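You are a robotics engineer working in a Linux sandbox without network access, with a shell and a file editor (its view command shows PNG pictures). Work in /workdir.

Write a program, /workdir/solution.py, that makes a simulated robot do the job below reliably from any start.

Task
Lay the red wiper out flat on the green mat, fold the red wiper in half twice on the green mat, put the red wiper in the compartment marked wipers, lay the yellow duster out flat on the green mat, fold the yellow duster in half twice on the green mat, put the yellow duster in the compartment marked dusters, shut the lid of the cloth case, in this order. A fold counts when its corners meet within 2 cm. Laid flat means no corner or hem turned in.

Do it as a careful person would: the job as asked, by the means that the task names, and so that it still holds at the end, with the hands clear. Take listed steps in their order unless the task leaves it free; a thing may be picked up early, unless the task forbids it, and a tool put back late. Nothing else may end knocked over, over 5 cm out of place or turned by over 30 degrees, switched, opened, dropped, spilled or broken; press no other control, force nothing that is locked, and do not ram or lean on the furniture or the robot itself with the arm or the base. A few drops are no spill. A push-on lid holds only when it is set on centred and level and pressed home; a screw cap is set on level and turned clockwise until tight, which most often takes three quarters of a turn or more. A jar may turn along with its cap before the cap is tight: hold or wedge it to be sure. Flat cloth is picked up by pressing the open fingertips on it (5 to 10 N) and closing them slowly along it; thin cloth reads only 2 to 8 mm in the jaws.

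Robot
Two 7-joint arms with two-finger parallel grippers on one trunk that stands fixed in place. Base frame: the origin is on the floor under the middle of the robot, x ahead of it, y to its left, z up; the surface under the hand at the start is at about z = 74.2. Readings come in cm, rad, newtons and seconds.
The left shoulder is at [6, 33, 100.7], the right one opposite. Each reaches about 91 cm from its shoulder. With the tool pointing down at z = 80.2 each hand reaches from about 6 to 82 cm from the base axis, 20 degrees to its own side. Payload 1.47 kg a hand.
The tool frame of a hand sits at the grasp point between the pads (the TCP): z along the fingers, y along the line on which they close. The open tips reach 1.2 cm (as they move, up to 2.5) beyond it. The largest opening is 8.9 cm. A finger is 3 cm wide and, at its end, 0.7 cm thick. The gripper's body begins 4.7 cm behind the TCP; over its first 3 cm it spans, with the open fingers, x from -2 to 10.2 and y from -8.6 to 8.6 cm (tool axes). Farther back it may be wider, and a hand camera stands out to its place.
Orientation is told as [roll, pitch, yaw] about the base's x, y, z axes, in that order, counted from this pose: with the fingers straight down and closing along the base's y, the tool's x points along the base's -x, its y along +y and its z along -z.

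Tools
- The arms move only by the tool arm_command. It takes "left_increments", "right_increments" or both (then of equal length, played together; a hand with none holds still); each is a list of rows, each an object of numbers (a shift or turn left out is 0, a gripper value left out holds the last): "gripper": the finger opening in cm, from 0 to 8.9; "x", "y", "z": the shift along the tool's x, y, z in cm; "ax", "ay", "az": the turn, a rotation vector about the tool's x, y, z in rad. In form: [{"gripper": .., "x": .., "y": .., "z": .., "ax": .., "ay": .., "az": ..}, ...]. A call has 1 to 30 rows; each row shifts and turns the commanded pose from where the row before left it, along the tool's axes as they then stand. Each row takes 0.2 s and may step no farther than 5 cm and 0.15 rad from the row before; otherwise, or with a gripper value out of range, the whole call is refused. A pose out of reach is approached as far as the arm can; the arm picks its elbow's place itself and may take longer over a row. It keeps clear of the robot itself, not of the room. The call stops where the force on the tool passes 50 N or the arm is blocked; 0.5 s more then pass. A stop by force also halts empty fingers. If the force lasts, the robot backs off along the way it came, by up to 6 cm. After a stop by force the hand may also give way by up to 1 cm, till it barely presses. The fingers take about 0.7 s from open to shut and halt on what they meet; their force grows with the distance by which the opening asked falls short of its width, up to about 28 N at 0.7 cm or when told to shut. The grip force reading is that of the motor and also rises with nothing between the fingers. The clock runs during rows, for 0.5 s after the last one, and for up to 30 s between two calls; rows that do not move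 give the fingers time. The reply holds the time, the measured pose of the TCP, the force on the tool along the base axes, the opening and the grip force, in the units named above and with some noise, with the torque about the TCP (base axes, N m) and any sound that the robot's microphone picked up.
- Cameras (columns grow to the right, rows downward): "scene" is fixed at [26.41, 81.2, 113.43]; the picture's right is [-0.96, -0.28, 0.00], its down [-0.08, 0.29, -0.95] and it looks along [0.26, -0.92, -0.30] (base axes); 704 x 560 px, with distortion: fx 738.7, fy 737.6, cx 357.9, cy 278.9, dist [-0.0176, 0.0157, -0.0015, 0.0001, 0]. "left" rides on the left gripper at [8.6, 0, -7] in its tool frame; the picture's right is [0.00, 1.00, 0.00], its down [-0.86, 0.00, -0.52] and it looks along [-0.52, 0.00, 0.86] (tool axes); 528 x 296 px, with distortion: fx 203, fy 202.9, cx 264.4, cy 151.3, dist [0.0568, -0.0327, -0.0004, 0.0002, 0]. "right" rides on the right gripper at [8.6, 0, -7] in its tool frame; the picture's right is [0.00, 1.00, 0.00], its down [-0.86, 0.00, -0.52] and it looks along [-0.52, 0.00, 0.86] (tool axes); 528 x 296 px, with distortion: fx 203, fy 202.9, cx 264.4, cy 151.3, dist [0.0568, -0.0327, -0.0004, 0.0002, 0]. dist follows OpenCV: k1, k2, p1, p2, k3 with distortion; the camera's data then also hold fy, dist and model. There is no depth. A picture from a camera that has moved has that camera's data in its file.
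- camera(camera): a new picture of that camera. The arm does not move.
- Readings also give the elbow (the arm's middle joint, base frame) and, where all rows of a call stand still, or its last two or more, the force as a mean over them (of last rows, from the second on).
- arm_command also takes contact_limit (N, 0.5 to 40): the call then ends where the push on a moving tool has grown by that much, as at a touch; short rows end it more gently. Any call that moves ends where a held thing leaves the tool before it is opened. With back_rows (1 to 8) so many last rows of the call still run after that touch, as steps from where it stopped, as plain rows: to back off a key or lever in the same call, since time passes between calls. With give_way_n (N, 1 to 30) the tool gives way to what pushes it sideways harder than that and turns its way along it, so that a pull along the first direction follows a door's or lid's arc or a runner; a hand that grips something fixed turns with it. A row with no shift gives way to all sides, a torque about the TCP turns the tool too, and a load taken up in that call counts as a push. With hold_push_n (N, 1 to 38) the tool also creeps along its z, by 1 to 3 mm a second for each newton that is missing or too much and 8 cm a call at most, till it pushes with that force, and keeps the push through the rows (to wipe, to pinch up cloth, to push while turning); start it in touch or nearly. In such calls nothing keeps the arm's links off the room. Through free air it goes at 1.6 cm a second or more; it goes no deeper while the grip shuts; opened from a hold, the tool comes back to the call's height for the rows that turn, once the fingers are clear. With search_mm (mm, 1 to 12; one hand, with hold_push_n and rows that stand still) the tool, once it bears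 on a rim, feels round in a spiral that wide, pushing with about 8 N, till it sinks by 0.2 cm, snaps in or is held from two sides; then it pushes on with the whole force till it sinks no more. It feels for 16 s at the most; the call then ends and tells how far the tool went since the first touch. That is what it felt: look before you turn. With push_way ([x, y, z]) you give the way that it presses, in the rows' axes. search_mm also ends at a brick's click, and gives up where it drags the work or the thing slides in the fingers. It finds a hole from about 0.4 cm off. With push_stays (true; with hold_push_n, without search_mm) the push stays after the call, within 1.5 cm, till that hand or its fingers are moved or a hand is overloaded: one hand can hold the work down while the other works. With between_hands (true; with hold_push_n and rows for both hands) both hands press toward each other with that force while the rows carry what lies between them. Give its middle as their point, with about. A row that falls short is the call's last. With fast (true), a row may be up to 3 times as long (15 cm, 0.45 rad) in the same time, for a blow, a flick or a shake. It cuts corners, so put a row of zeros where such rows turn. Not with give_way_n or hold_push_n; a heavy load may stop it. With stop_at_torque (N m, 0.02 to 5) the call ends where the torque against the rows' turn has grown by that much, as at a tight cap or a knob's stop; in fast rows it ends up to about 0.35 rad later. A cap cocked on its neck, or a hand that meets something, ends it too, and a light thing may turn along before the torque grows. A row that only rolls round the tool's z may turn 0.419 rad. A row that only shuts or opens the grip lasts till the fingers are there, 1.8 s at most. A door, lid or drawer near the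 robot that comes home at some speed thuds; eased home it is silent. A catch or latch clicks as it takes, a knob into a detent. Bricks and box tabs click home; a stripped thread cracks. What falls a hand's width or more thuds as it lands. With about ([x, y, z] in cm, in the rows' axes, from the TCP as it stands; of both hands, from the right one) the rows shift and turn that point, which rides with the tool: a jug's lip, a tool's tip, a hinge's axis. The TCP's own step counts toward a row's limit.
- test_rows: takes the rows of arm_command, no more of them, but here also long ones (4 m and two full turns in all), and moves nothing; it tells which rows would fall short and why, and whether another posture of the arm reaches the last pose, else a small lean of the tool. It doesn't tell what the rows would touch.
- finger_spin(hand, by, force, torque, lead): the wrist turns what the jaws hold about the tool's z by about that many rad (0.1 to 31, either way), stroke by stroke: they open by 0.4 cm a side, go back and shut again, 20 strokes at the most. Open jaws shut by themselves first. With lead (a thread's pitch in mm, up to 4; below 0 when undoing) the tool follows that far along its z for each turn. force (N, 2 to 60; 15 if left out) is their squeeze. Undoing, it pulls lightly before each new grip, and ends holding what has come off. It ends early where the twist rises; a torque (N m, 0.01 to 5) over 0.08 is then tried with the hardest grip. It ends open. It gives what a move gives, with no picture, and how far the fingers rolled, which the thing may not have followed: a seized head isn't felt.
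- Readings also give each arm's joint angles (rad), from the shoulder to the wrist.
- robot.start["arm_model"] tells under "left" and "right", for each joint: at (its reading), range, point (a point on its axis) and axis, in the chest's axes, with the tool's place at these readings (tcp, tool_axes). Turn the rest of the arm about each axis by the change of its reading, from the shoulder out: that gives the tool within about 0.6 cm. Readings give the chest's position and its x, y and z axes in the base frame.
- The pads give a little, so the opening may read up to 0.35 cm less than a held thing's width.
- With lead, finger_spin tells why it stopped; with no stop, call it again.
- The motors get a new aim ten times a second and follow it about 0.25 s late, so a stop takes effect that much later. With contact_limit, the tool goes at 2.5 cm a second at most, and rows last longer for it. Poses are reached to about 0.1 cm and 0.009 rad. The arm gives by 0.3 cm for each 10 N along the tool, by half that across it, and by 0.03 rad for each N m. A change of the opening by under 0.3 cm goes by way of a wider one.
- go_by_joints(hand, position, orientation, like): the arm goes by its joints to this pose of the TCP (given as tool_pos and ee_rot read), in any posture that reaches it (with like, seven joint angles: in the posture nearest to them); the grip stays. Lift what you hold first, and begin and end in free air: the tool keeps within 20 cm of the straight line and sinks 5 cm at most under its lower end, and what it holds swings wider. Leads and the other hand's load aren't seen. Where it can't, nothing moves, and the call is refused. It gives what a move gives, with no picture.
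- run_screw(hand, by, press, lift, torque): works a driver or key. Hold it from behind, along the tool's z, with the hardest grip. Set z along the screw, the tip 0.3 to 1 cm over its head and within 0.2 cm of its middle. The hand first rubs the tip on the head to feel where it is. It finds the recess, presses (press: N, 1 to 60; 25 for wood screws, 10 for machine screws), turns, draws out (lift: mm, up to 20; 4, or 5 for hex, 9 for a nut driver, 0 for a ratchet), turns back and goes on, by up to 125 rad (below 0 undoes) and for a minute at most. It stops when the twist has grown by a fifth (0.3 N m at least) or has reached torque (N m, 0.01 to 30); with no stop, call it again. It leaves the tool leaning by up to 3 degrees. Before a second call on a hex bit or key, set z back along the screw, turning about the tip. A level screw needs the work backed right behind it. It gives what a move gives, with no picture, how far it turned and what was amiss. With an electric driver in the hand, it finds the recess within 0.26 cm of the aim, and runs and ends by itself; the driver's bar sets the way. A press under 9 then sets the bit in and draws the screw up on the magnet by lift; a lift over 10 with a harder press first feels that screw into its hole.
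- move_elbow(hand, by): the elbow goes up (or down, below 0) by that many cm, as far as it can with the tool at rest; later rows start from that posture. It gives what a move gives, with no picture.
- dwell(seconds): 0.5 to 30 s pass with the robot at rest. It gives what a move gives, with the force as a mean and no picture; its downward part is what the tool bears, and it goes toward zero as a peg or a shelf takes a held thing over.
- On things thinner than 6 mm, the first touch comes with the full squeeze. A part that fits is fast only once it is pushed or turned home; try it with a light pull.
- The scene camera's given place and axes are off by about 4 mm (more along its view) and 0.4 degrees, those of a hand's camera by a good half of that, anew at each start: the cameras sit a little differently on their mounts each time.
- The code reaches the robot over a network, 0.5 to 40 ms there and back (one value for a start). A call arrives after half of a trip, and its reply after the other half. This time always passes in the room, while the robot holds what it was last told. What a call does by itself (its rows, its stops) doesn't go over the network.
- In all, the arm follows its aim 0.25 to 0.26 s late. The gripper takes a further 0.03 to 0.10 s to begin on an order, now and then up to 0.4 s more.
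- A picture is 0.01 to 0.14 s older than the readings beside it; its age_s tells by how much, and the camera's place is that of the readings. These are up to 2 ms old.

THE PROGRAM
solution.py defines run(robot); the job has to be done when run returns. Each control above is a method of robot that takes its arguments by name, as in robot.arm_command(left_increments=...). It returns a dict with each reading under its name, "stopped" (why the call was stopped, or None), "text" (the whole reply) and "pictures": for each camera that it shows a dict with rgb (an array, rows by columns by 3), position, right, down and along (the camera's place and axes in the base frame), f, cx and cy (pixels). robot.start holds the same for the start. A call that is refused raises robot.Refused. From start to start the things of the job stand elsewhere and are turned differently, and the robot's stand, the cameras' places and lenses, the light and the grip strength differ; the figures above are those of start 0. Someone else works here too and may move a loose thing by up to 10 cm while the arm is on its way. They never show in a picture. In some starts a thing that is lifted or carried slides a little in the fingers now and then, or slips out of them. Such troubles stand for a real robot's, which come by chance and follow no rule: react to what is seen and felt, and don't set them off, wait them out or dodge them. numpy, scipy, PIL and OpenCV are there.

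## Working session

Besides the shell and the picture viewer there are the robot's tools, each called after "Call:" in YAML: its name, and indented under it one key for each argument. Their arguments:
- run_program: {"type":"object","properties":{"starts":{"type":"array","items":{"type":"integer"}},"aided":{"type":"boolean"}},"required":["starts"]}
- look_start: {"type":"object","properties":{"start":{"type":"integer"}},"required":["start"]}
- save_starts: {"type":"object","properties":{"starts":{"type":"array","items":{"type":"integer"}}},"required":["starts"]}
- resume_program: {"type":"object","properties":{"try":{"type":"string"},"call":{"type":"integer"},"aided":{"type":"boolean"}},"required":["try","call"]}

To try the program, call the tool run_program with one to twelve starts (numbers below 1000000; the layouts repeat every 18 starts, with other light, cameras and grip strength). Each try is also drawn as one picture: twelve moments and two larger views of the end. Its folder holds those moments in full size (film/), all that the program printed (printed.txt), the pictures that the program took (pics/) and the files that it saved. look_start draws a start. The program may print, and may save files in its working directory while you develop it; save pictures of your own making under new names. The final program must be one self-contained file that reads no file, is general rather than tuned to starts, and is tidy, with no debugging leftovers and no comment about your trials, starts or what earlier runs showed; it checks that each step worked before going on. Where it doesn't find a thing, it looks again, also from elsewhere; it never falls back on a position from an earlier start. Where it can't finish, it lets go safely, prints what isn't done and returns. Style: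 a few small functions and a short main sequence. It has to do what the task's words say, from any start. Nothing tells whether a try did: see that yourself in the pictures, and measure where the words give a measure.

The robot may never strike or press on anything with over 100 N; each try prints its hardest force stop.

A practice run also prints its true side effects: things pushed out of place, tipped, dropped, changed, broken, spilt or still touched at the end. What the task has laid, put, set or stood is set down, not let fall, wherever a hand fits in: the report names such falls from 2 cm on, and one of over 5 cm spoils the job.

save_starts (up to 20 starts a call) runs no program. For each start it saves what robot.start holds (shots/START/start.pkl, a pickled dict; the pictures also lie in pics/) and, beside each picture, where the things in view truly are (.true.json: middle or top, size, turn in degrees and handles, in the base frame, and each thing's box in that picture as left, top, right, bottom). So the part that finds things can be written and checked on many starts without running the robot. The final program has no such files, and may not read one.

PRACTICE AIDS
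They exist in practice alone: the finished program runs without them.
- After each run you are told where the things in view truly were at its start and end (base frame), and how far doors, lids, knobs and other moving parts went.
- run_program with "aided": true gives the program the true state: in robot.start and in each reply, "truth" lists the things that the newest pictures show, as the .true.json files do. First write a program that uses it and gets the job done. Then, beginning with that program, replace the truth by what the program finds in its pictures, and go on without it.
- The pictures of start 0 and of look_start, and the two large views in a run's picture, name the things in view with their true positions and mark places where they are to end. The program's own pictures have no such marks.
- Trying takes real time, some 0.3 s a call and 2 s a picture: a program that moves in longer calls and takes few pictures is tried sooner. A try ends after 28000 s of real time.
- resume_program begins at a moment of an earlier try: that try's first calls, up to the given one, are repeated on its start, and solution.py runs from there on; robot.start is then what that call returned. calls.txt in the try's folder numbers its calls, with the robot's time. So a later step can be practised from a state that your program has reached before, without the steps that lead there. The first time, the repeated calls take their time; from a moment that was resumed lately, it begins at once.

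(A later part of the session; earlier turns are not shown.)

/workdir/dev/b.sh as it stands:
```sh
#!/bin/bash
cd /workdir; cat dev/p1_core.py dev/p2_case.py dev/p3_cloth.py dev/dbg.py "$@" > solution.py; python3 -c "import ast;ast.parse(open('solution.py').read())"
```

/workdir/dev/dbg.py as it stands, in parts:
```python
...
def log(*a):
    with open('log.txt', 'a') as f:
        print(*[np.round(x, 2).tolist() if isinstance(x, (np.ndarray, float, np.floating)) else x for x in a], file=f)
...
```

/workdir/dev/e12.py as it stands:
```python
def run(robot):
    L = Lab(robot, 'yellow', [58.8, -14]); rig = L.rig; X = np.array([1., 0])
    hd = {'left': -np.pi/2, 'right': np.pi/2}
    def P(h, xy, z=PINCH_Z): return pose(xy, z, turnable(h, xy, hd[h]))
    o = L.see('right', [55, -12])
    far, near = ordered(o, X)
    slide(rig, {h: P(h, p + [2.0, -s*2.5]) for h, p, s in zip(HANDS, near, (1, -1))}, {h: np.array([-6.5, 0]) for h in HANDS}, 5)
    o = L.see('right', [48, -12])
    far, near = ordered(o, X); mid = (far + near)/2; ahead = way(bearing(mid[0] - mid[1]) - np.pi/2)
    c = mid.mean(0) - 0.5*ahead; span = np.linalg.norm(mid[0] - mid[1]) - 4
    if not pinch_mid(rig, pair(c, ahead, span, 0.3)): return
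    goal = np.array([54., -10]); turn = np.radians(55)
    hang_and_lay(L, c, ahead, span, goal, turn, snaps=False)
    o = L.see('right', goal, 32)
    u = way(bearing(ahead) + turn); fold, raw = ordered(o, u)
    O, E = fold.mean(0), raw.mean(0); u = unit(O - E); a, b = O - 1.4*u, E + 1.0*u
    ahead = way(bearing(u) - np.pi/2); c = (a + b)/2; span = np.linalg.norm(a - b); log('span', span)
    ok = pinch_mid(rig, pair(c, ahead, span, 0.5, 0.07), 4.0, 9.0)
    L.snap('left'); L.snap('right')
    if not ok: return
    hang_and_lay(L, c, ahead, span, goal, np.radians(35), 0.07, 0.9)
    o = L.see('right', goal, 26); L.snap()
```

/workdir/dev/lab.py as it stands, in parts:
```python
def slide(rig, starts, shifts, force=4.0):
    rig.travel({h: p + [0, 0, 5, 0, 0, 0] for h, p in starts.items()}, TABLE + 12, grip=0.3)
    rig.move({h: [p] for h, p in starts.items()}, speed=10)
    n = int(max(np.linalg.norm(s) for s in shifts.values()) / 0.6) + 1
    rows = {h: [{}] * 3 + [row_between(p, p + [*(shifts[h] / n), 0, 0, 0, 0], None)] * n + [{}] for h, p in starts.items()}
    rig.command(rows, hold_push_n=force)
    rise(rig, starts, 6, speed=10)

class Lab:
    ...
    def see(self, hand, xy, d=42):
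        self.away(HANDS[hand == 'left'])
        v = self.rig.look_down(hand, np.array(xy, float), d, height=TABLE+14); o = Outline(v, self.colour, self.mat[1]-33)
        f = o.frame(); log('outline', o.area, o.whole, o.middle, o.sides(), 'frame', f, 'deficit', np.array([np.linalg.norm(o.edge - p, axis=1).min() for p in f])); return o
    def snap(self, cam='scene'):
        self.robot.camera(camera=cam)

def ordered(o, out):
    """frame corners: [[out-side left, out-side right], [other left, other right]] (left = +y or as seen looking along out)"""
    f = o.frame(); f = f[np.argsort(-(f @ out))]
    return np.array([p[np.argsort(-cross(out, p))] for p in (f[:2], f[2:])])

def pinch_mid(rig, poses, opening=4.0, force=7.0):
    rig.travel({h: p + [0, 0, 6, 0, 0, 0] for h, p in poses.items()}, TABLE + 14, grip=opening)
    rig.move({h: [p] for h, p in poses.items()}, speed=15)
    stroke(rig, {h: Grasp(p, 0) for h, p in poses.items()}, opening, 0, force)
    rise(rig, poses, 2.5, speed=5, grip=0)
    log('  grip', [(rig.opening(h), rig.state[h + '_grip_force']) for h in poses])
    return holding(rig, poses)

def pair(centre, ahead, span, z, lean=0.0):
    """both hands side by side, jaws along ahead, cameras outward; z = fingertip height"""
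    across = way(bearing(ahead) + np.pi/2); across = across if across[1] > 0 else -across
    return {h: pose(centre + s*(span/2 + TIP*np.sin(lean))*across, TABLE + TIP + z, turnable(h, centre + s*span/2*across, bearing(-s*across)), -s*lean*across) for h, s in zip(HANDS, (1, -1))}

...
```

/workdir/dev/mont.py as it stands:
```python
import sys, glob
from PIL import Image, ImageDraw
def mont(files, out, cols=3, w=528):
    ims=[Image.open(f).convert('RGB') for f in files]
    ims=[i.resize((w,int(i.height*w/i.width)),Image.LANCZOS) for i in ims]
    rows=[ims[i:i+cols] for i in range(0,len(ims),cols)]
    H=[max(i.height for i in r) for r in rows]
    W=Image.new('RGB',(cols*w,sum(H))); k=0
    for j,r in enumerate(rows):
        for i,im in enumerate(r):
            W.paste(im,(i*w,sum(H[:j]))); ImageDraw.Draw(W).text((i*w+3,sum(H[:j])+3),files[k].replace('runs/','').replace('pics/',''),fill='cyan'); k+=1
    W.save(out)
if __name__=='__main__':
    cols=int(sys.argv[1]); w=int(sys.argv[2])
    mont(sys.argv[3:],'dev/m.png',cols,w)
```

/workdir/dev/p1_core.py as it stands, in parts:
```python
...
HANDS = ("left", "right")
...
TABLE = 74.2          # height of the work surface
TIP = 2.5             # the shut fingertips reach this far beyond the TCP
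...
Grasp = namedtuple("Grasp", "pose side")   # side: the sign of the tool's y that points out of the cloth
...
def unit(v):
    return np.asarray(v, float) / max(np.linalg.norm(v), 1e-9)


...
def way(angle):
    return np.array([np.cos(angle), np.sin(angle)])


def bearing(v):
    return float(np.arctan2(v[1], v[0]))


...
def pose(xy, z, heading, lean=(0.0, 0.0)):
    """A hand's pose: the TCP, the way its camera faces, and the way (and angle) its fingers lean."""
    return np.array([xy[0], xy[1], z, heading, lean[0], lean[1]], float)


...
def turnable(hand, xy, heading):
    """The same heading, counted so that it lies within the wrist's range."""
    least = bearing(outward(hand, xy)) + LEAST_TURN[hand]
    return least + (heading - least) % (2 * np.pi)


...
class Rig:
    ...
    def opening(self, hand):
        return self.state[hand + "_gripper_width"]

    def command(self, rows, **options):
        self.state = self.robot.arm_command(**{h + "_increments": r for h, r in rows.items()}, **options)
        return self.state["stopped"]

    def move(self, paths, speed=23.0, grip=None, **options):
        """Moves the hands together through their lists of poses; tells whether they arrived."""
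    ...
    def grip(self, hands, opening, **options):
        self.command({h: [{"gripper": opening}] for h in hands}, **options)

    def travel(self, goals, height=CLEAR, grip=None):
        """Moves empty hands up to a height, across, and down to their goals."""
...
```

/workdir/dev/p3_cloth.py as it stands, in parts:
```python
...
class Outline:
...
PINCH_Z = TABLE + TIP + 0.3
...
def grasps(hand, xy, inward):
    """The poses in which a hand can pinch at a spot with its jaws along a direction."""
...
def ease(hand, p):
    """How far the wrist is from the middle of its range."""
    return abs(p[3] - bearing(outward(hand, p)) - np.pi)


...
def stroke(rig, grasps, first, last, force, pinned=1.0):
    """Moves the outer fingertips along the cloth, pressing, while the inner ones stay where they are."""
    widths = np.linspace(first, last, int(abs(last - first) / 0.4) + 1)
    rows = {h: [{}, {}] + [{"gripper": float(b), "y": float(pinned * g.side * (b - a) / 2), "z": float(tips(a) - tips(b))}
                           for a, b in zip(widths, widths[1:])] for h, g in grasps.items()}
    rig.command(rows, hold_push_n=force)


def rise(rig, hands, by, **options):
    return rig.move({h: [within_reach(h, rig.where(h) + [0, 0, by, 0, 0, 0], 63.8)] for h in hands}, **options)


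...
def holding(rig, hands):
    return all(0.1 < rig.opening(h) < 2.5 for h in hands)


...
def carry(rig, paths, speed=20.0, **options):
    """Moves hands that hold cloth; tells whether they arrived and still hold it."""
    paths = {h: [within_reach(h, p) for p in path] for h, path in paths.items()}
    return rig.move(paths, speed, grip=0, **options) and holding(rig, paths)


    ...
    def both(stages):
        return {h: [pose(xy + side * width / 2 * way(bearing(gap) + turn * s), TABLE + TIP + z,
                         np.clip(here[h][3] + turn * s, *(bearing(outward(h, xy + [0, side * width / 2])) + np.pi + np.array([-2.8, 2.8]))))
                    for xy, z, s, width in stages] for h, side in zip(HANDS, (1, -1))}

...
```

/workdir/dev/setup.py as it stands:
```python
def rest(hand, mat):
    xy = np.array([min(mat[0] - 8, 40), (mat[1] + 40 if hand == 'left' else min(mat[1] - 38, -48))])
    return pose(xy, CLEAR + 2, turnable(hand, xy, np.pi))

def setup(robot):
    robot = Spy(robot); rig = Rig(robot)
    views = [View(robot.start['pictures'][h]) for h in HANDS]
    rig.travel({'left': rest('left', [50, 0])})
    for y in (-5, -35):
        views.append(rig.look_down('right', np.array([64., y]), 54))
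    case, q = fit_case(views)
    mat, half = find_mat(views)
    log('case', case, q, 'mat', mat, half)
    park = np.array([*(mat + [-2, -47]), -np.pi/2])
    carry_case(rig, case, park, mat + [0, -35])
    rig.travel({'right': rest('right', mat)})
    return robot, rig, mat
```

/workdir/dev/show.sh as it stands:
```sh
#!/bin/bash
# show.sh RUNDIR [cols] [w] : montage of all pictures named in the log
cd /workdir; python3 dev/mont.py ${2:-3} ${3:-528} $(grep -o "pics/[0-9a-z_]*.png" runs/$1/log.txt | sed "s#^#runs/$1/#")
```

View /workdir/dev/m.png

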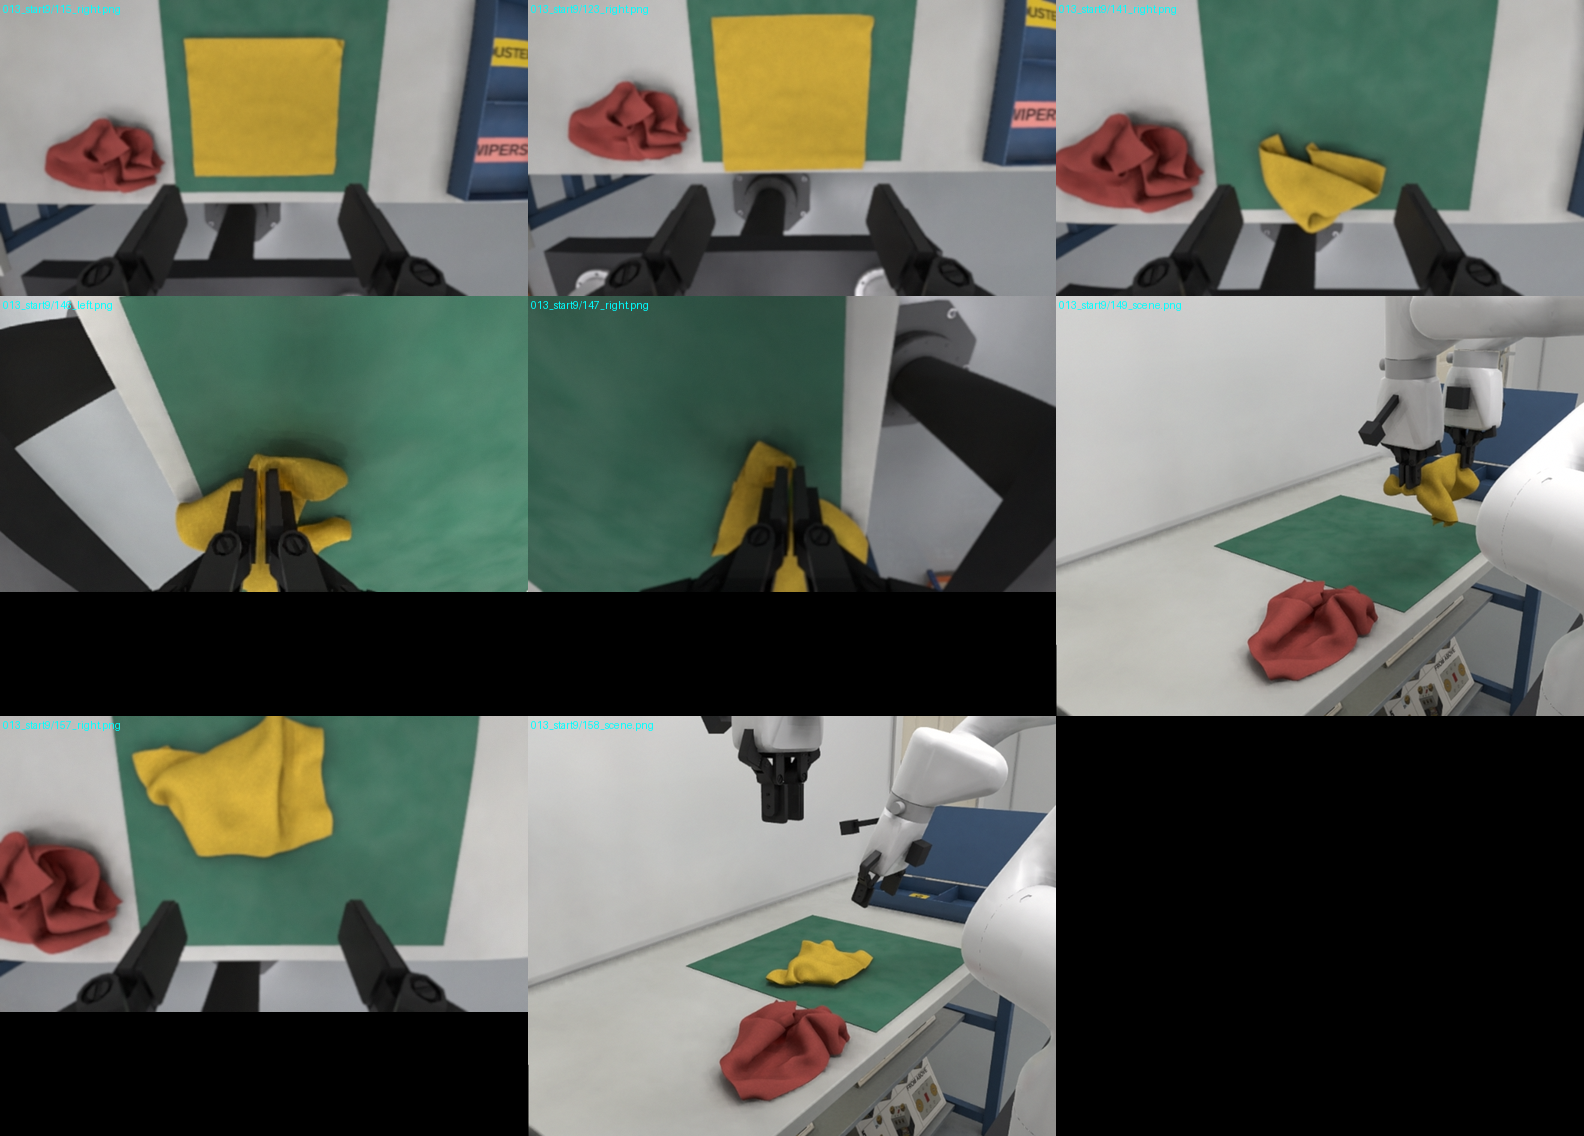

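```bash
cd /workdir && python3 - <<'E'
s=open('dev/lab.py').read()
s=s[:s.index('def pair(centre')]
s+='''class Pair:
    """both hands side by side, jaws along `angle`; z = fingertip height. facing: +1 camera outside"""
    def __init__(self, centre, angle, span, lean=0.0, facing=(1, 1)):
        self.span, self.lean, self.angle, self.centre = span, lean, angle, centre
        self.offset = {h: turnable(h, centre + s*span/2*way(angle + np.pi/2), angle - s*f*np.pi/2) - angle for h, s, f in zip(HANDS, (1, -1), facing)}
    def at(self, centre, angle, z):
        across = way(angle + np.pi/2)
        return {h: pose(centre + s*(self.span/2 + TIP*np.sin(self.lean))*across, TABLE + TIP + z, angle + self.offset[h], -s*self.lean*across) for h, s in zip(HANDS, (1, -1))}
    def path(self, stages):
        ps = [self.at(*s) for s in stages]; return {h: [p[h] for p in ps] for h in HANDS}

def hang_and_lay(L, P, goal, turn, low=0.6, snaps=True, sense=1):
    rig = L.rig; centre = P.centre
    a0 = P.angle; a1 = a0 + turn; u = sense*way(a1)
    carry(rig, P.path([(centre, a0, 8), (centre, a0, 16.5)]), 10)
    if snaps: L.snap()
    carry(rig, P.path([(centre + (goal - 10*u - centre)*s, a0 + turn*s, 16.5) for s in (0.33, 0.67, 1)]), 8)
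    carry(rig, P.path([(goal + d*u, a1, z) for d, z in [(-8, 12), (-2, 7), (4, 2), (6, low)]]), 10)
    rig.grip(HANDS, 1.5 + low/2)
    rig.move(P.path([(goal + d*u, a1, z) for d, z in [(9, low + 0.7), (10, 8)]]), 6)
'''
open('dev/lab.py','w').write(s)
s=open('dev/e12.py').read()
s=s.replace('''    if not pinch_mid(rig, pair(c, ahead, span, 0.3)): return
''','''    P = Pair(c, bearing(ahead), span, 0, (-1, 1))
    if not pinch_mid(rig, P.at(c, P.angle, 0.3)): return
''').replace('hang_and_lay(L, c, ahead, span, goal, turn, snaps=False)','hang_and_lay(L, P, goal, turn, snaps=False)').replace('np.radians(55)','np.radians(60)')
s=s.replace('''    ok = pinch_mid(rig, pair(c, ahead, span, 0.5, 0.07), 4.0, 9.0)''','''    P = Pair(c, bearing(ahead), span, 0.07)
    ok = pinch_mid(rig, P.at(c, P.angle, 0.5), 4.0, 9.0)''').replace('hang_and_lay(L, c, ahead, span, goal, np.radians(35), 0.07, 0.9)','hang_and_lay(L, P, goal, -P.angle, 0.9)')
open('dev/e12.py','w').write(s)
E
dev/b.sh dev/setup.py dev/lab.py dev/e12.py
```

```text
(no output)
```

Call:
resume_program:
  try: "009_start9"
  call: 83
  aided: true

```text
start 9: the program ran to its end; ended at 302 s after 38 calls; force stops 0; side effects: none; picture: runs/014_start9/film.png
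truly, at the start (base frame, cm): red wiper middle [45.4, 18.0, 75.9]; green mat top [58.8, -14.0, 74.2], turned -90.0 degrees; compartment marked wipers top [72.1, -13.6, 74.6], turned -167.0 degrees; yellow duster middle [67.2, 21.4, 75.8]; compartment marked dusters top [76.5, -32.0, 74.6], turned -167.0 degrees; cloth case lid middle [61.1, -25.9, 88.9], turned to 110.0 degrees (shut 0.0, open 110.0); cloth case middle [74.3, -22.8, 76.4], turned -167.0 degrees
truly, at the end (base frame, cm): red wiper middle [45.4, 18.0, 75.9]; green mat top [58.8, -14.0, 74.2], turned -90.0 degrees; yellow duster middle [52.1, -6.9, 75.5]
truly, parts that move: cloth case lid turns from 0 (shut) to 110 (open) degrees: 110 at the start, 110 to 110 on the way, 110 at the end
```

```bash
cd /workdir; cut -c1-200 runs/014_start9/log.txt | tail -26; dev/show.sh 014_start9
```

```text
#17 t=258.5 real=97 l:[46.2, 1.62, 77.26] f=[1.0, -0.8, -0.2] w=0.29 j7=0.178 r:[67.85, -11.15, 77.43] f=[-0.5, 0.3, 1.2] w=0.28 j7=0.86 
#18 t=259.4 real=100 l:[46.2, 1.62, 77.14] f=[-0.6, -0.3, 0.1] w=1.76 j7=0.178 r:[67.86, -11.16, 77.38] f=[0.6, -0.5, 0.4] w=1.82 j7=0.862 
#19 t=261.8 real=103 l:[48.24, 4.94, 84.87] f=[-0.6, 0.1, 0.0] w=1.76 j7=0.087 r:[69.9, -7.76, 84.65] f=[-0.9, 0.5, -0.1] w=1.82 j7=0.897 
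#20 t=264.7 real=105 l:[40.11, 25.96, 110.14] f=[-1.0, 0.5, 0.8] w=1.76 j7=0.243 
#21 t=267.0 real=108 r:[48.27, -9.99, 96.72] f=[0.5, -0.2, 0.0] w=8.91 j7=0.738 
#22 pic ['pics/138_right.png']
outline 433.0 False [54.09, -9.95] [14.82, 29.83] frame [[37.66, -8.86], [63.47, -23.79], [70.38, -11.07], [45.34, 3.7]] deficit [0.59, 0.65, 1.58, 0.15]
span 12.2
#23 t=272.2 real=113 l:[57.19, -4.56, 83.13] f=[-1.1, 0.6, 0.7] w=3.95 j7=1.651 r:[50.96, -15.67, 83.2] f=[0.4, 0.1, -0.8] w=3.99 j7=2.391 
#24 t=273.4 real=114 l:[57.15, -4.82, 77.21] f=[-0.1, 0.1, -0.7] w=3.95 j7=1.649 r:[50.95, -15.63, 77.14] f=[-0.7, -0.5, 0.8] w=3.99 j7=2.375 
#25 t=281.3 real=142 l:[57.29, -4.99, 76.9] f=[-1.6, 1.1, 9.8] w=0.23 j7=1.648 r:[51.1, -15.46, 76.98] f=[-2.4, -1.1, 8.1] w=0.33 j7=2.374 
#26 t=282.4 real=147 l:[57.11, -4.94, 78.75] f=[0.0, -1.2, 0.0] w=0.23 j7=1.646 r:[51.04, -15.58, 78.98] f=[0.8, 1.3, 0.3] w=0.28 j7=2.377 
  grip [(0.23, 5.3), (0.28, 3.7)]
#27 pic ['pics/144_left.png']
#28 pic ['pics/145_right.png']
#29 t=284.5 real=156 l:[57.18, -4.79, 93.13] f=[0.0, -1.9, -0.2] w=0.23 j7=1.66 r:[50.99, -15.47, 93.27] f=[1.4, 1.1, 0.1] w=0.28 j7=2.419 
#30 pic ['pics/147_scene.png']
#31 t=286.9 real=164 l:[44.19, -3.7, 93.25] f=[0.4, -3.1, -0.3] w=0.23 j7=2.292 r:[43.96, -16.2, 93.18] f=[0.0, 3.8, -0.2] w=0.28 j7=1.909 
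#32 t=290.0 real=175 l:[59.86, -3.75, 77.7] f=[-0.9, -2.2, 0.6] w=0.23 j7=2.096 r:[60.03, -16.26, 77.55] f=[0.7, 2.0, -0.2] w=0.28 j7=1.747 
#33 t=290.9 real=178 l:[59.88, -3.62, 77.58] f=[0.7, 0.5, 1.0] w=1.9 j7=2.094 r:[60.08, -16.44, 77.51] f=[-0.7, -0.9, 0.0] w=1.88 j7=1.752 
#34 t=293.2 real=184 l:[63.99, -3.72, 84.59] f=[0.7, -0.1, -1.0] w=1.9 j7=2.089 r:[64.01, -16.37, 84.78] f=[0.0, -0.6, -0.2] w=1.88 j7=1.759 
#35 t=297.7 real=188 l:[40.0, 25.98, 110.23] f=[0.7, -0.1, 0.1] w=1.9 j7=0.262 
#36 t=301.5 real=190 r:[48.24, -9.93, 90.6] f=[-0.9, 0.5, -0.7] w=8.89 j7=0.822 
#37 pic ['pics/155_right.png']
outline 268.2 True [53.08, -8.17] [17.2, 19.6] frame [[43.08, 5.08], [47.58, -16.77], [62.72, -17.01], [60.57, -3.63]] deficit [3.74, 0.03, 1.23, 0.11]
#38 pic ['pics/156_scene.png']
```

View /workdir/dev/m.png

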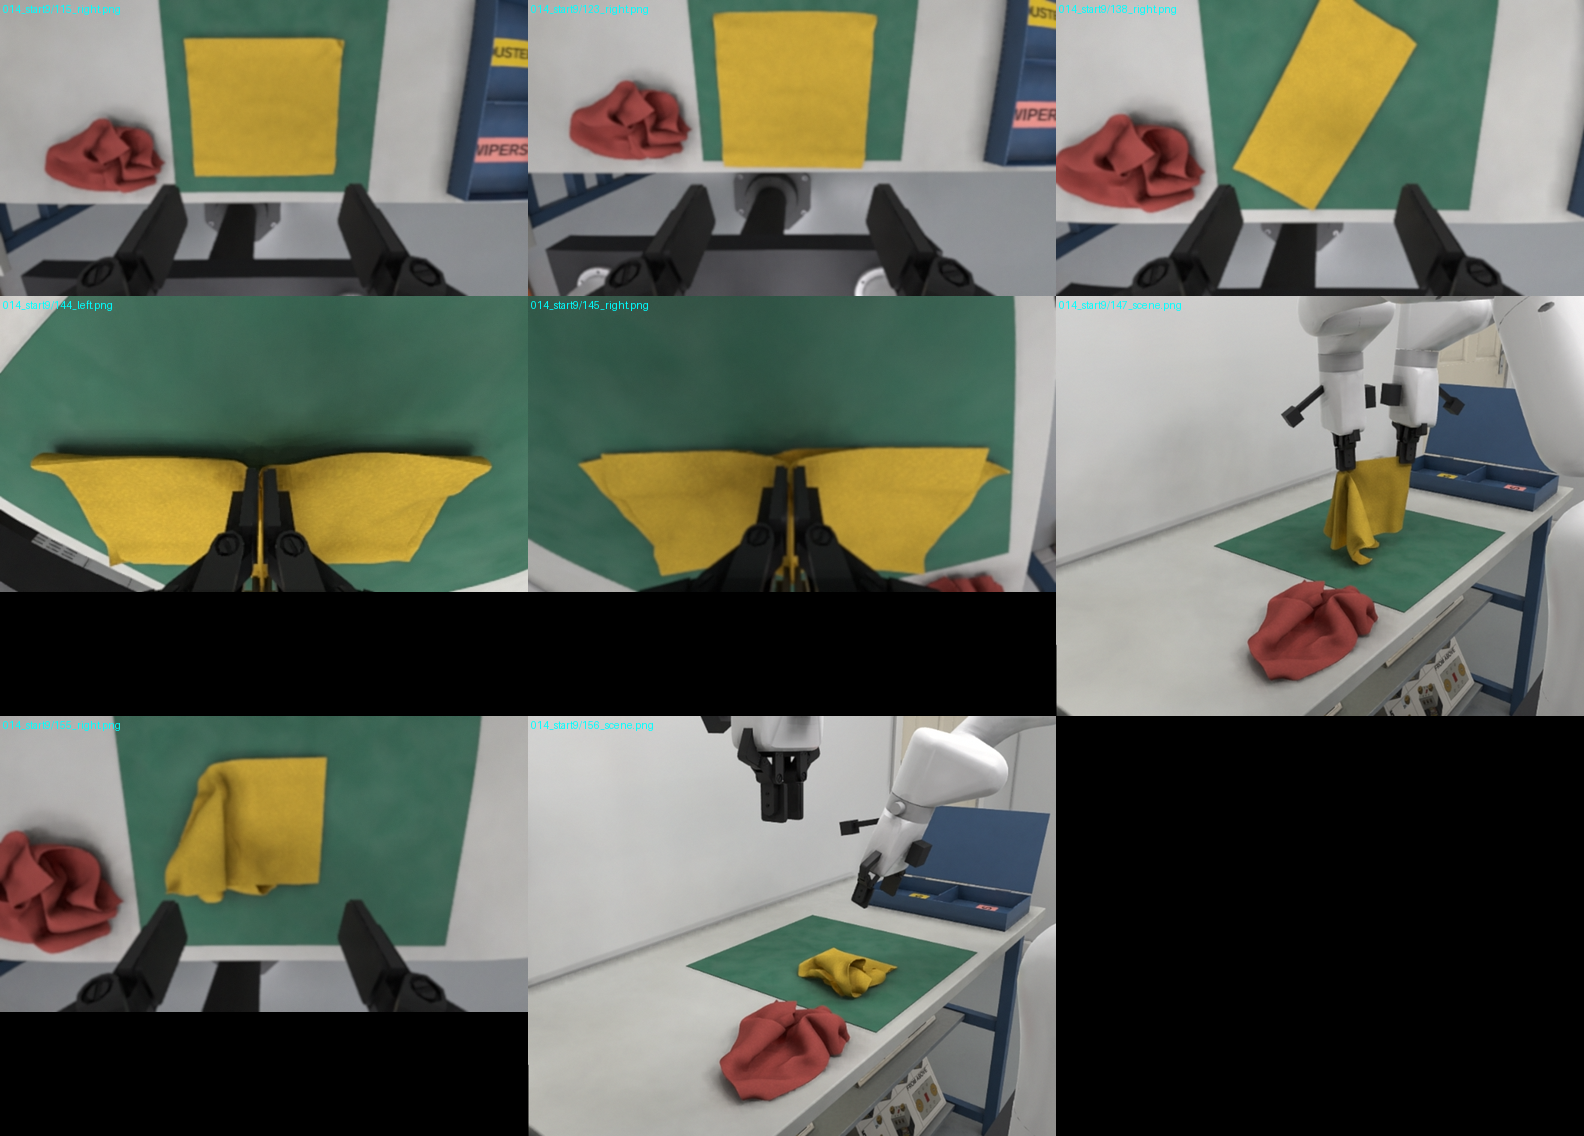

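```bash
cd /workdir
cat > dev/e13.py <<'E'
def run(robot):
    L = Lab(robot, 'yellow', [58.8, -14]); rig = L.rig
    goal = np.array([56., -10])
    o = L.see('right', goal, 40)
    fold, raw = ordered(o, way(1.05))
    O, E = fold.mean(0), raw.mean(0); u = unit(O - E); v = unit(raw[0] - raw[1])
    def test(name, spot, inward, opening, force, pinned=1.0, lean=(0, 0)):
        g = min(grasps('right', spot, inward), key=lambda g: ease('right', g.pose)); g.pose[4:] = lean
        rig.travel({'right': g.pose + [0, 0, 4, 0, 0, 0]}, TABLE + 8, grip=opening); rig.move({'right': [g.pose]}, 10)
        L.snap('right')
        stroke(rig, {'right': g}, opening, 0, force, pinned); w = rig.opening('right')
        rise(rig, ['right'], 3, speed=6, grip=0); log('TEST', name, w, rig.opening('right'), rig.state['right_grip_force']); L.snap('right')
        rise(rig, ['right'], -2.8, speed=6); stroke(rig, {'right': g}, 0.3, opening, 3, pinned); rise(rig, ['right'], 4)
    test('push4', E + 10*v + 0.8*u, u, 4.0, 7)
    test('push3', E - 10*v + 0.3*u, u, 3.0, 12)
    test('onfold', O - 0.2*u, v, 4.0, 8, 0)
    o = L.see('right', goal, 36)
E
dev/b.sh dev/setup.py dev/lab.py dev/e13.py; sed -n '104,106p' runs/014_start9/calls.txt
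```

```text
104 267.0 s arm_command
105 267.0 s camera
106 272.2 s arm_command
```

Call:
resume_program:
  try: "014_start9"
  call: 105
  aided: true

```text
start 9: the program ran to its end; ended at 310 s after 32 calls; force stops 0; side effects: none; picture: runs/015_start9/film.png
truly, at the start (base frame, cm): red wiper middle [45.4, 18.0, 75.9]; green mat top [58.8, -14.0, 74.2], turned -90.0 degrees; compartment marked wipers top [72.1, -13.6, 74.6], turned -167.0 degrees; yellow duster middle [67.2, 21.4, 75.8]; compartment marked dusters top [76.5, -32.0, 74.6], turned -167.0 degrees; cloth case lid middle [61.1, -25.9, 88.9], turned to 110.0 degrees (shut 0.0, open 110.0); cloth case middle [74.3, -22.8, 76.4], turned -167.0 degrees
truly, at the end (base frame, cm): red wiper middle [45.4, 18.0, 75.9]; green mat top [58.8, -14.0, 74.2], turned -90.0 degrees; compartment marked wipers top [47.1, -61.4, 74.4], turned -90.0 degrees; yellow duster middle [54.4, -9.7, 74.6]; compartment marked dusters top [66.1, -61.3, 74.4], turned -90.0 degrees
truly, parts that move: cloth case lid turns from 0 (shut) to 110 (open) degrees: 110 at the start, 110 to 110 on the way, 110 at the end
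```

```bash
cd /workdir; grep -v 'pic' runs/015_start9/log.txt | cut -c1-200 | tail -36; dev/show.sh 015_start9
```

```text
#1 t=264.1 real=1 l:[40.21, 25.98, 110.19] f=[-0.4, 0.3, -0.6] w=1.78 j7=0.236 r:[48.34, -9.96, 96.69] f=[-0.5, 0.0, -1.2] w=8.85 j7=0.747 
#2 t=265.4 real=2 r:[50.18, -10.01, 104.74] f=[-0.1, 0.3, 0.5] w=8.89 j7=0.654 
outline 435.72 True [54.24, -10.01] [14.92, 29.79] frame [[37.64, -8.78], [63.27, -23.76], [70.51, -11.23], [45.34, 3.62]] deficit [0.61, 0.56, 0.15, 0.06]
#4 t=268.3 real=6 r:[42.15, -10.56, 80.93] f=[-0.2, 1.0, 0.5] w=4.02 j7=1.096 
#5 t=269.2 real=7 r:[42.34, -10.54, 77.07] f=[-0.2, 0.4, -0.4] w=4.02 j7=1.117 
#7 t=272.1 real=15 r:[43.33, -8.92, 76.87] f=[-2.9, -3.0, 9.0] w=0.29 j7=1.14 
#8 t=273.2 real=18 r:[43.28, -8.8, 79.53] f=[0.3, -0.4, -0.4] w=0.29 j7=1.136 
TEST push4 0.29 0.29 9.2
#10 t=274.4 real=23 r:[43.3, -8.8, 76.88] f=[-0.9, 0.3, 2.6] w=0.29 j7=1.141 
#11 t=277.1 real=29 r:[42.36, -10.44, 76.82] f=[0.0, 2.5, 3.3] w=4.03 j7=1.112 
#12 t=277.9 real=32 r:[42.35, -10.52, 80.7] f=[0.2, 0.7, 0.7] w=4.01 j7=1.103 
#13 t=279.9 real=34 r:[59.2, -21.02, 81.12] f=[-0.5, 0.3, -0.1] w=3.01 j7=0.747 
#14 t=281.0 real=35 r:[59.22, -21.01, 76.99] f=[1.2, -0.1, 0.0] w=3.01 j7=0.744 
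#16 t=283.3 real=43 r:[60.16, -19.93, 76.86] f=[-4.3, -2.2, 14.0] w=0.21 j7=0.759 
#17 t=284.4 real=47 r:[59.96, -19.8, 79.01] f=[-0.8, 0.0, 0.2] w=0.21 j7=0.763 
TEST push3 0.21 0.21 28.0
#19 t=285.5 real=50 r:[60.07, -19.73, 76.87] f=[-3.8, -1.4, 11.4] w=0.21 j7=0.759 
#20 t=287.6 real=55 r:[59.33, -20.82, 76.94] f=[0.7, 2.0, 2.7] w=3.01 j7=0.738 
#21 t=288.5 real=56 r:[59.38, -20.98, 80.86] f=[-0.6, -0.1, 0.3] w=2.96 j7=0.74 
#22 t=291.8 real=59 r:[57.82, -3.88, 80.87] f=[-0.4, -0.4, 0.7] w=3.97 j7=-0.401 
#23 t=292.7 real=62 r:[57.86, -4.08, 77.05] f=[0.1, 0.9, -0.6] w=3.97 j7=-0.391 
#25 t=300.6 real=84 r:[58.07, -3.94, 76.88] f=[0.4, -0.7, 8.3] w=0.82 j7=-0.379 
#26 t=302.2 real=89 r:[57.85, -4.02, 79.25] f=[0.3, -0.8, 1.1] w=0.14 j7=-0.393 
TEST onfold 0.82 0.14 28.5
#28 t=303.4 real=93 r:[58.15, -3.87, 77.22] f=[0.7, 1.0, 9.2] w=0.14 j7=-0.384 
#29 t=306.3 real=101 r:[57.92, -4.07, 76.79] f=[1.1, -0.5, 2.7] w=4.02 j7=-0.386 
#30 t=307.1 real=103 r:[57.94, -4.16, 80.67] f=[-0.1, 0.1, 0.0] w=4.05 j7=-0.401 
#31 t=310.2 real=106 r:[50.32, -9.84, 100.76] f=[0.3, 0.8, -0.8] w=8.9 j7=0.648 
outline 397.76 True [54.51, -9.75] [15.23, 28.86] frame [[38.12, -8.77], [63.34, -22.91], [69.66, -9.73], [46.14, 2.37]] deficit [1.23, 0.72, 0.13, 0.29]
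```

View /workdir/dev/m.png

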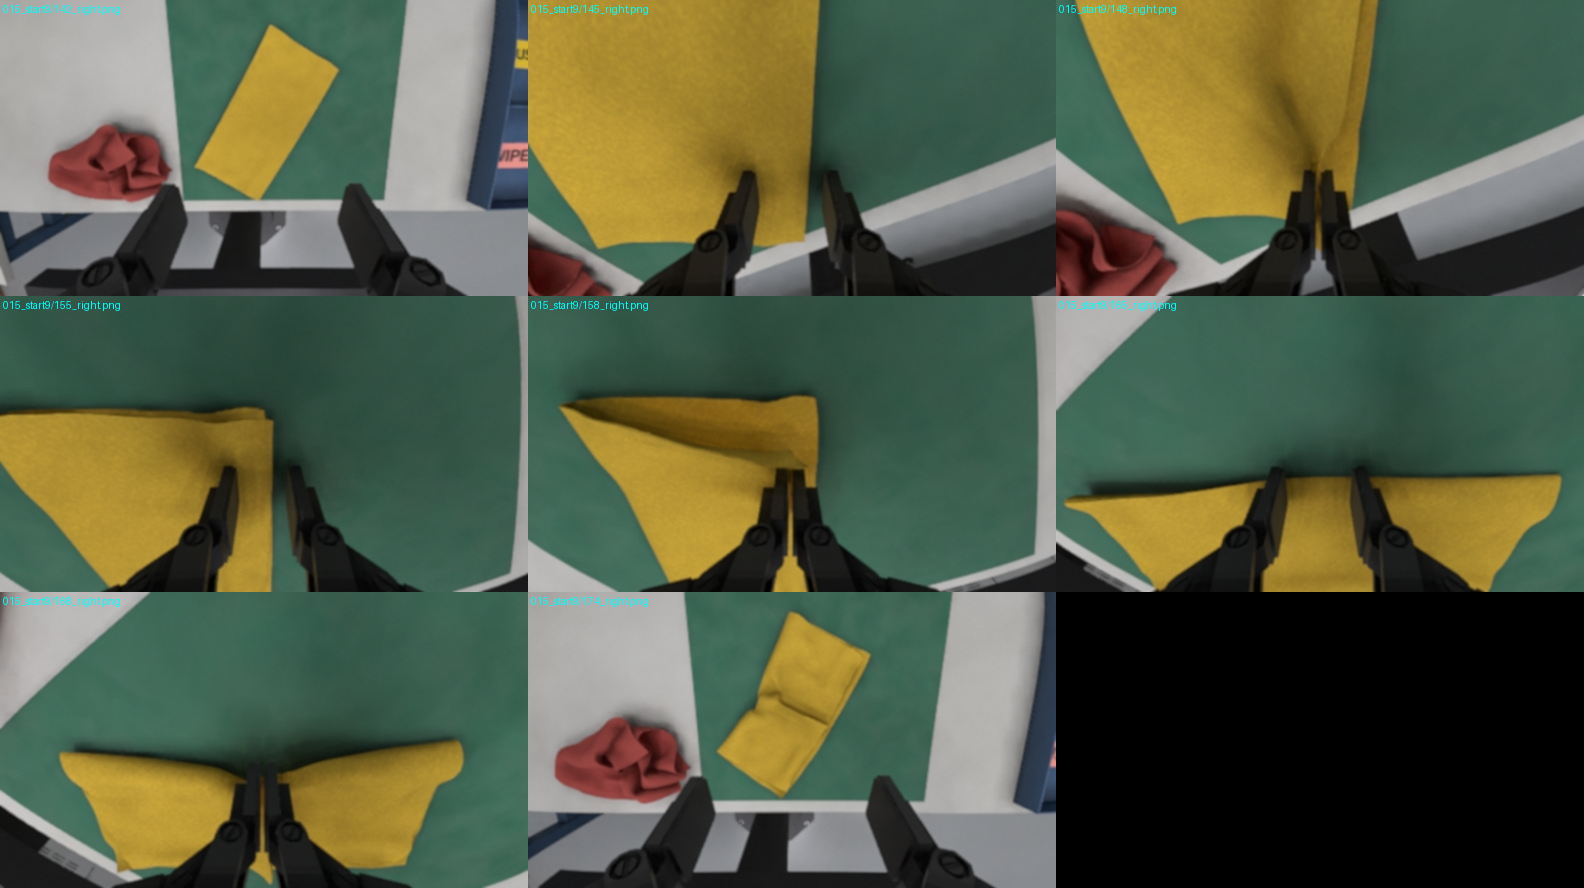

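```bash
cd /workdir
cat > dev/e14.py <<'E'
def run(robot):
    L = Lab(robot, 'yellow', [58.8, -14]); rig = L.rig
    goal = np.array([56., -10])
    o = L.see('right', goal, 40)
    fold, raw = ordered(o, way(1.05))
    O, E = fold.mean(0), raw.mean(0); u = unit(O - E); v = unit(raw[0] - raw[1])
    def test(name, spot, opening, force, lean=0.):
        p = pose(spot - u*TIP*np.sin(lean), PINCH_Z + 0.2 + lean, turnable('right', spot, bearing(u)), lean*u); g = Grasp(p, 0)
        rig.travel({'right': g.pose + [0, 0, 4, 0, 0, 0]}, TABLE + 8, grip=opening); rig.move({'right': [g.pose]}, 10)
        rig.command({'right': [{}]*4}, hold_push_n=force)
        stroke(rig, {'right': g}, opening, 0, force, 0); w = rig.opening('right')
        rise(rig, ['right'], 3, speed=6); log('TEST', name, w, rig.opening('right'), rig.state['right_grip_force']); L.snap('right')
        rise(rig, ['right'], -2.5, speed=6); stroke(rig, {'right': g}, 0.3, opening + 1, 6, 0); rise(rig, ['right'], 4)
    test('hard20', E + 9.5*v + 1.0*u, 4.0, 20)
    test('corner15', E - 9.5*v + 2.2*u, 4.0, 15, 0.3)
    test('hard35', E + 0.3*u, 4.0, 35)
    o = L.see('right', goal, 36)
E
dev/b.sh dev/setup.py dev/lab.py dev/e14.py
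```

```text
(no output)
```

Call:
resume_program:
  try: "014_start9"
  call: 105
  aided: true

```text
start 9: the program ran to its end; ended at 326 s after 32 calls; force stops 0; side effects: none; picture: runs/016_start9/film.png
truly, at the start (base frame, cm): red wiper middle [45.4, 18.0, 75.9]; green mat top [58.8, -14.0, 74.2], turned -90.0 degrees; compartment marked wipers top [72.1, -13.6, 74.6], turned -167.0 degrees; yellow duster middle [67.2, 21.4, 75.8]; compartment marked dusters top [76.5, -32.0, 74.6], turned -167.0 degrees; cloth case lid middle [61.1, -25.9, 88.9], turned to 110.0 degrees (shut 0.0, open 110.0); cloth case middle [74.3, -22.8, 76.4], turned -167.0 degrees
truly, at the end (base frame, cm): red wiper middle [45.4, 18.0, 75.9]; green mat top [58.8, -14.0, 74.2], turned -90.0 degrees; compartment marked wipers top [47.1, -61.4, 74.4], turned -90.0 degrees; yellow duster middle [53.9, -11.4, 74.6]; compartment marked dusters top [66.1, -61.3, 74.4], turned -90.0 degrees
truly, parts that move: cloth case lid turns from 0 (shut) to 110 (open) degrees: 110 at the start, 110 to 110 on the way, 110 at the end
```

```bash
cd /workdir; grep -v 'pic' runs/016_start9/log.txt | cut -c1-200 | tail -36; dev/show.sh 016_start9
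```

```text
#1 t=264.1 real=1 l:[40.21, 25.95, 110.2] f=[0.5, 0.5, 0.3] w=1.76 j7=0.236 r:[48.32, -9.95, 96.69] f=[0.3, -0.5, 0.6] w=8.85 j7=0.747 
#2 t=265.4 real=2 r:[50.28, -9.97, 104.69] f=[-0.3, -0.4, 0.5] w=8.88 j7=0.654 
outline 435.4 True [54.25, -10.01] [14.84, 29.81] frame [[37.68, -8.84], [63.25, -23.77], [70.51, -11.18], [45.33, 3.61]] deficit [0.77, 0.57, 0.08, 0.24]
#4 t=270.2 real=6 r:[42.75, -10.65, 81.15] f=[-0.1, -0.5, -0.1] w=3.99 j7=2.656 
#5 t=271.1 real=7 r:[42.8, -10.62, 77.22] f=[0.3, -0.2, 0.2] w=3.99 j7=2.688 
#6 t=272.5 real=10 r:[42.84, -10.63, 76.81] f=[-6.4, -6.0, 21.7] w=4.15 j7=2.684 
#7 t=276.0 real=18 r:[43.35, -10.45, 76.88] f=[1.4, -1.8, 19.9] w=0.23 j7=2.707 
#8 t=277.1 real=19 r:[42.76, -10.66, 78.75] f=[0.6, -0.9, 0.6] w=0.23 j7=2.686 
TEST hard20 0.23 0.23 28.0
#10 t=278.2 real=22 r:[42.81, -10.63, 76.9] f=[-5.1, -1.3, 13.9] w=0.23 j7=2.693 
#11 t=283.0 real=32 r:[42.91, -10.6, 76.76] f=[-0.6, -2.1, 7.6] w=4.72 j7=2.695 
#12 t=284.3 real=33 r:[42.81, -10.65, 80.37] f=[-0.2, -0.1, -0.5] w=4.94 j7=2.677 
#13 t=286.2 real=35 r:[59.36, -19.91, 81.52] f=[0.9, -0.3, -0.5] w=3.96 j7=1.963 
#14 t=287.3 real=36 r:[59.49, -19.74, 77.58] f=[-0.2, -0.3, 0.3] w=3.96 j7=1.916 
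#15 t=288.6 real=39 r:[59.75, -19.69, 77.05] f=[-6.6, -5.3, 14.3] w=4.1 j7=1.92 
#16 t=297.7 real=60 r:[59.94, -19.23, 77.17] f=[-4.3, 0.0, 15.2] w=0.36 j7=1.916 
#17 t=298.8 real=64 r:[59.65, -19.43, 79.13] f=[-0.1, 0.3, -0.1] w=0.3 j7=1.936 
TEST corner15 0.36 0.3 5.3
#19 t=300.0 real=67 r:[59.8, -19.39, 77.19] f=[-1.6, -0.4, 8.3] w=0.3 j7=1.906 
#20 t=303.8 real=76 r:[59.92, -19.49, 76.94] f=[-0.2, -1.5, 8.0] w=4.79 j7=1.906 
#21 t=305.0 real=78 r:[59.77, -19.37, 80.5] f=[-0.4, 0.1, 0.0] w=5.02 j7=1.963 
#22 t=306.5 real=79 r:[50.63, -16.06, 81.2] f=[0.2, 0.7, 0.3] w=4.06 j7=2.449 
#23 t=307.6 real=81 r:[50.56, -16.08, 77.16] f=[0.6, -0.6, 0.9] w=4.06 j7=2.452 
#24 t=309.5 real=84 r:[50.77, -16.11, 76.77] f=[-12.0, -7.5, 34.9] w=4.27 j7=2.426 
#25 t=313.6 real=92 r:[51.19, -15.57, 76.87] f=[-6.9, 0.0, 35.1] w=0.24 j7=2.445 
#26 t=314.7 real=95 r:[50.53, -16.01, 77.84] f=[0.4, 1.2, -0.1] w=0.24 j7=2.449 
TEST hard35 0.24 0.24 27.3
#28 t=315.8 real=99 r:[50.76, -15.93, 76.88] f=[-12.0, -4.3, 30.7] w=0.24 j7=2.442 
#29 t=320.3 real=109 r:[50.76, -15.9, 76.63] f=[0.1, 0.6, 5.3] w=4.99 j7=2.44 
#30 t=321.2 real=111 r:[50.71, -16.07, 80.35] f=[0.6, 0.7, 0.0] w=4.92 j7=2.445 
#31 t=325.7 real=113 r:[50.32, -9.87, 100.65] f=[0.3, -0.7, 0.4] w=8.85 j7=0.682 
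outline 415.36 True [54.01, -11.2] [15.48, 29.77] frame [[38.86, -10.44], [62.03, -24.66], [70.18, -12.5], [45.36, 2.93]] deficit [0.53, 1.07, 0.82, 1.2]
```

View /workdir/dev/m.png

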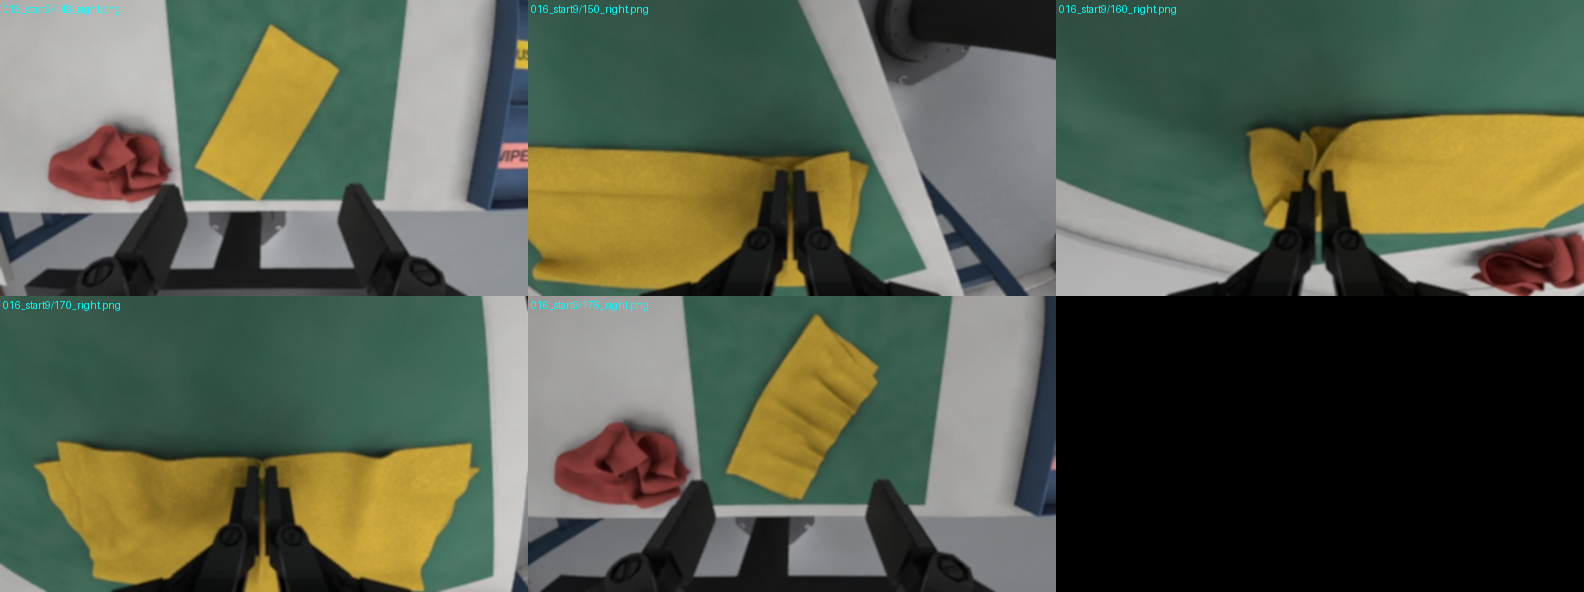

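```bash
cd /workdir
python3 - <<'E'
s=open('/workdir/dev/lab.py').read()
s=s.replace("snaps=True, sense=1):","snaps=True, sense=1, knock=True):").replace("[(9, low + 0.7), (10, 8)]]), 6)","([(9, low + 0.7), (10, 8)] if knock else [(6, low + 6)])]), 6)")
open('/workdir/dev/lab.py','w').write(s)
E
cat > dev/e15.py <<'E'
def run(robot):
    L = Lab(robot, 'yellow', [58.8, -14]); rig = L.rig; X = np.array([1., 0])
    hd = {'left': -np.pi/2, 'right': np.pi/2}
    def P(h, xy, z=PINCH_Z): return pose(xy, z, turnable(h, xy, hd[h]))
    o = L.see('right', [55, -12])
    far, near = ordered(o, X)
    slide(rig, {h: P(h, p + [2.0, -s*2.5]) for h, p, s in zip(HANDS, near, (1, -1))}, {h: np.array([-6.5, 0]) for h in HANDS}, 6)
    o = L.see('right', [49, -12])
    far, near = ordered(o, X); mid = (far + near)/2; ahead = way(bearing(mid[0] - mid[1]) - np.pi/2)
    c = mid.mean(0) - 1.15*ahead; span = np.linalg.norm(mid[0] - mid[1]) - 4
    P = Pair(c, bearing(ahead), span, 0, (-1, 1))
    if not pinch_mid(rig, P.at(c, P.angle, 0.3)): return
    L.snap('right')
    goal = np.array([54., -10]); turn = np.radians(60)
    hang_and_lay(L, P, goal, turn, snaps=False)
    o = L.see('right', goal + [2, 0], 38)
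    u = way(bearing(ahead) + turn); fold, raw = ordered(o, u)
    O, E = fold.mean(0), raw.mean(0); u = unit(O - E); a, b = O - 1.5*u, E + 1.6*u
    ahead = way(bearing(u) - np.pi/2); c = (a + b)/2; span = np.linalg.norm(a - b); log('span', span)
    P = Pair(c, bearing(ahead), span, 0.2); ps = P.at(c, P.angle, 0.7)
    rig.travel({h: p + [0, 0, 2, 0, 0, 0] for h, p in ps.items()}, TABLE + 14, grip=4.0); L.snap('right'); L.snap('left')
    rig.move({h: [p] for h, p in ps.items()}, speed=15)
    stroke(rig, {h: Grasp(p, 0) for h, p in ps.items()}, 4.0, 0, 8.0)
    rise(rig, ps, 2.5, speed=5, grip=0)
    L.snap('right'); L.snap('left')
    if not holding(rig, HANDS): return
    hang_and_lay(L, P, goal, -P.angle, 0.9, knock=False)
    o = L.see('right', goal, 26); L.snap()
E
dev/b.sh dev/setup.py dev/lab.py dev/e15.py
```

```text
(no output)
```

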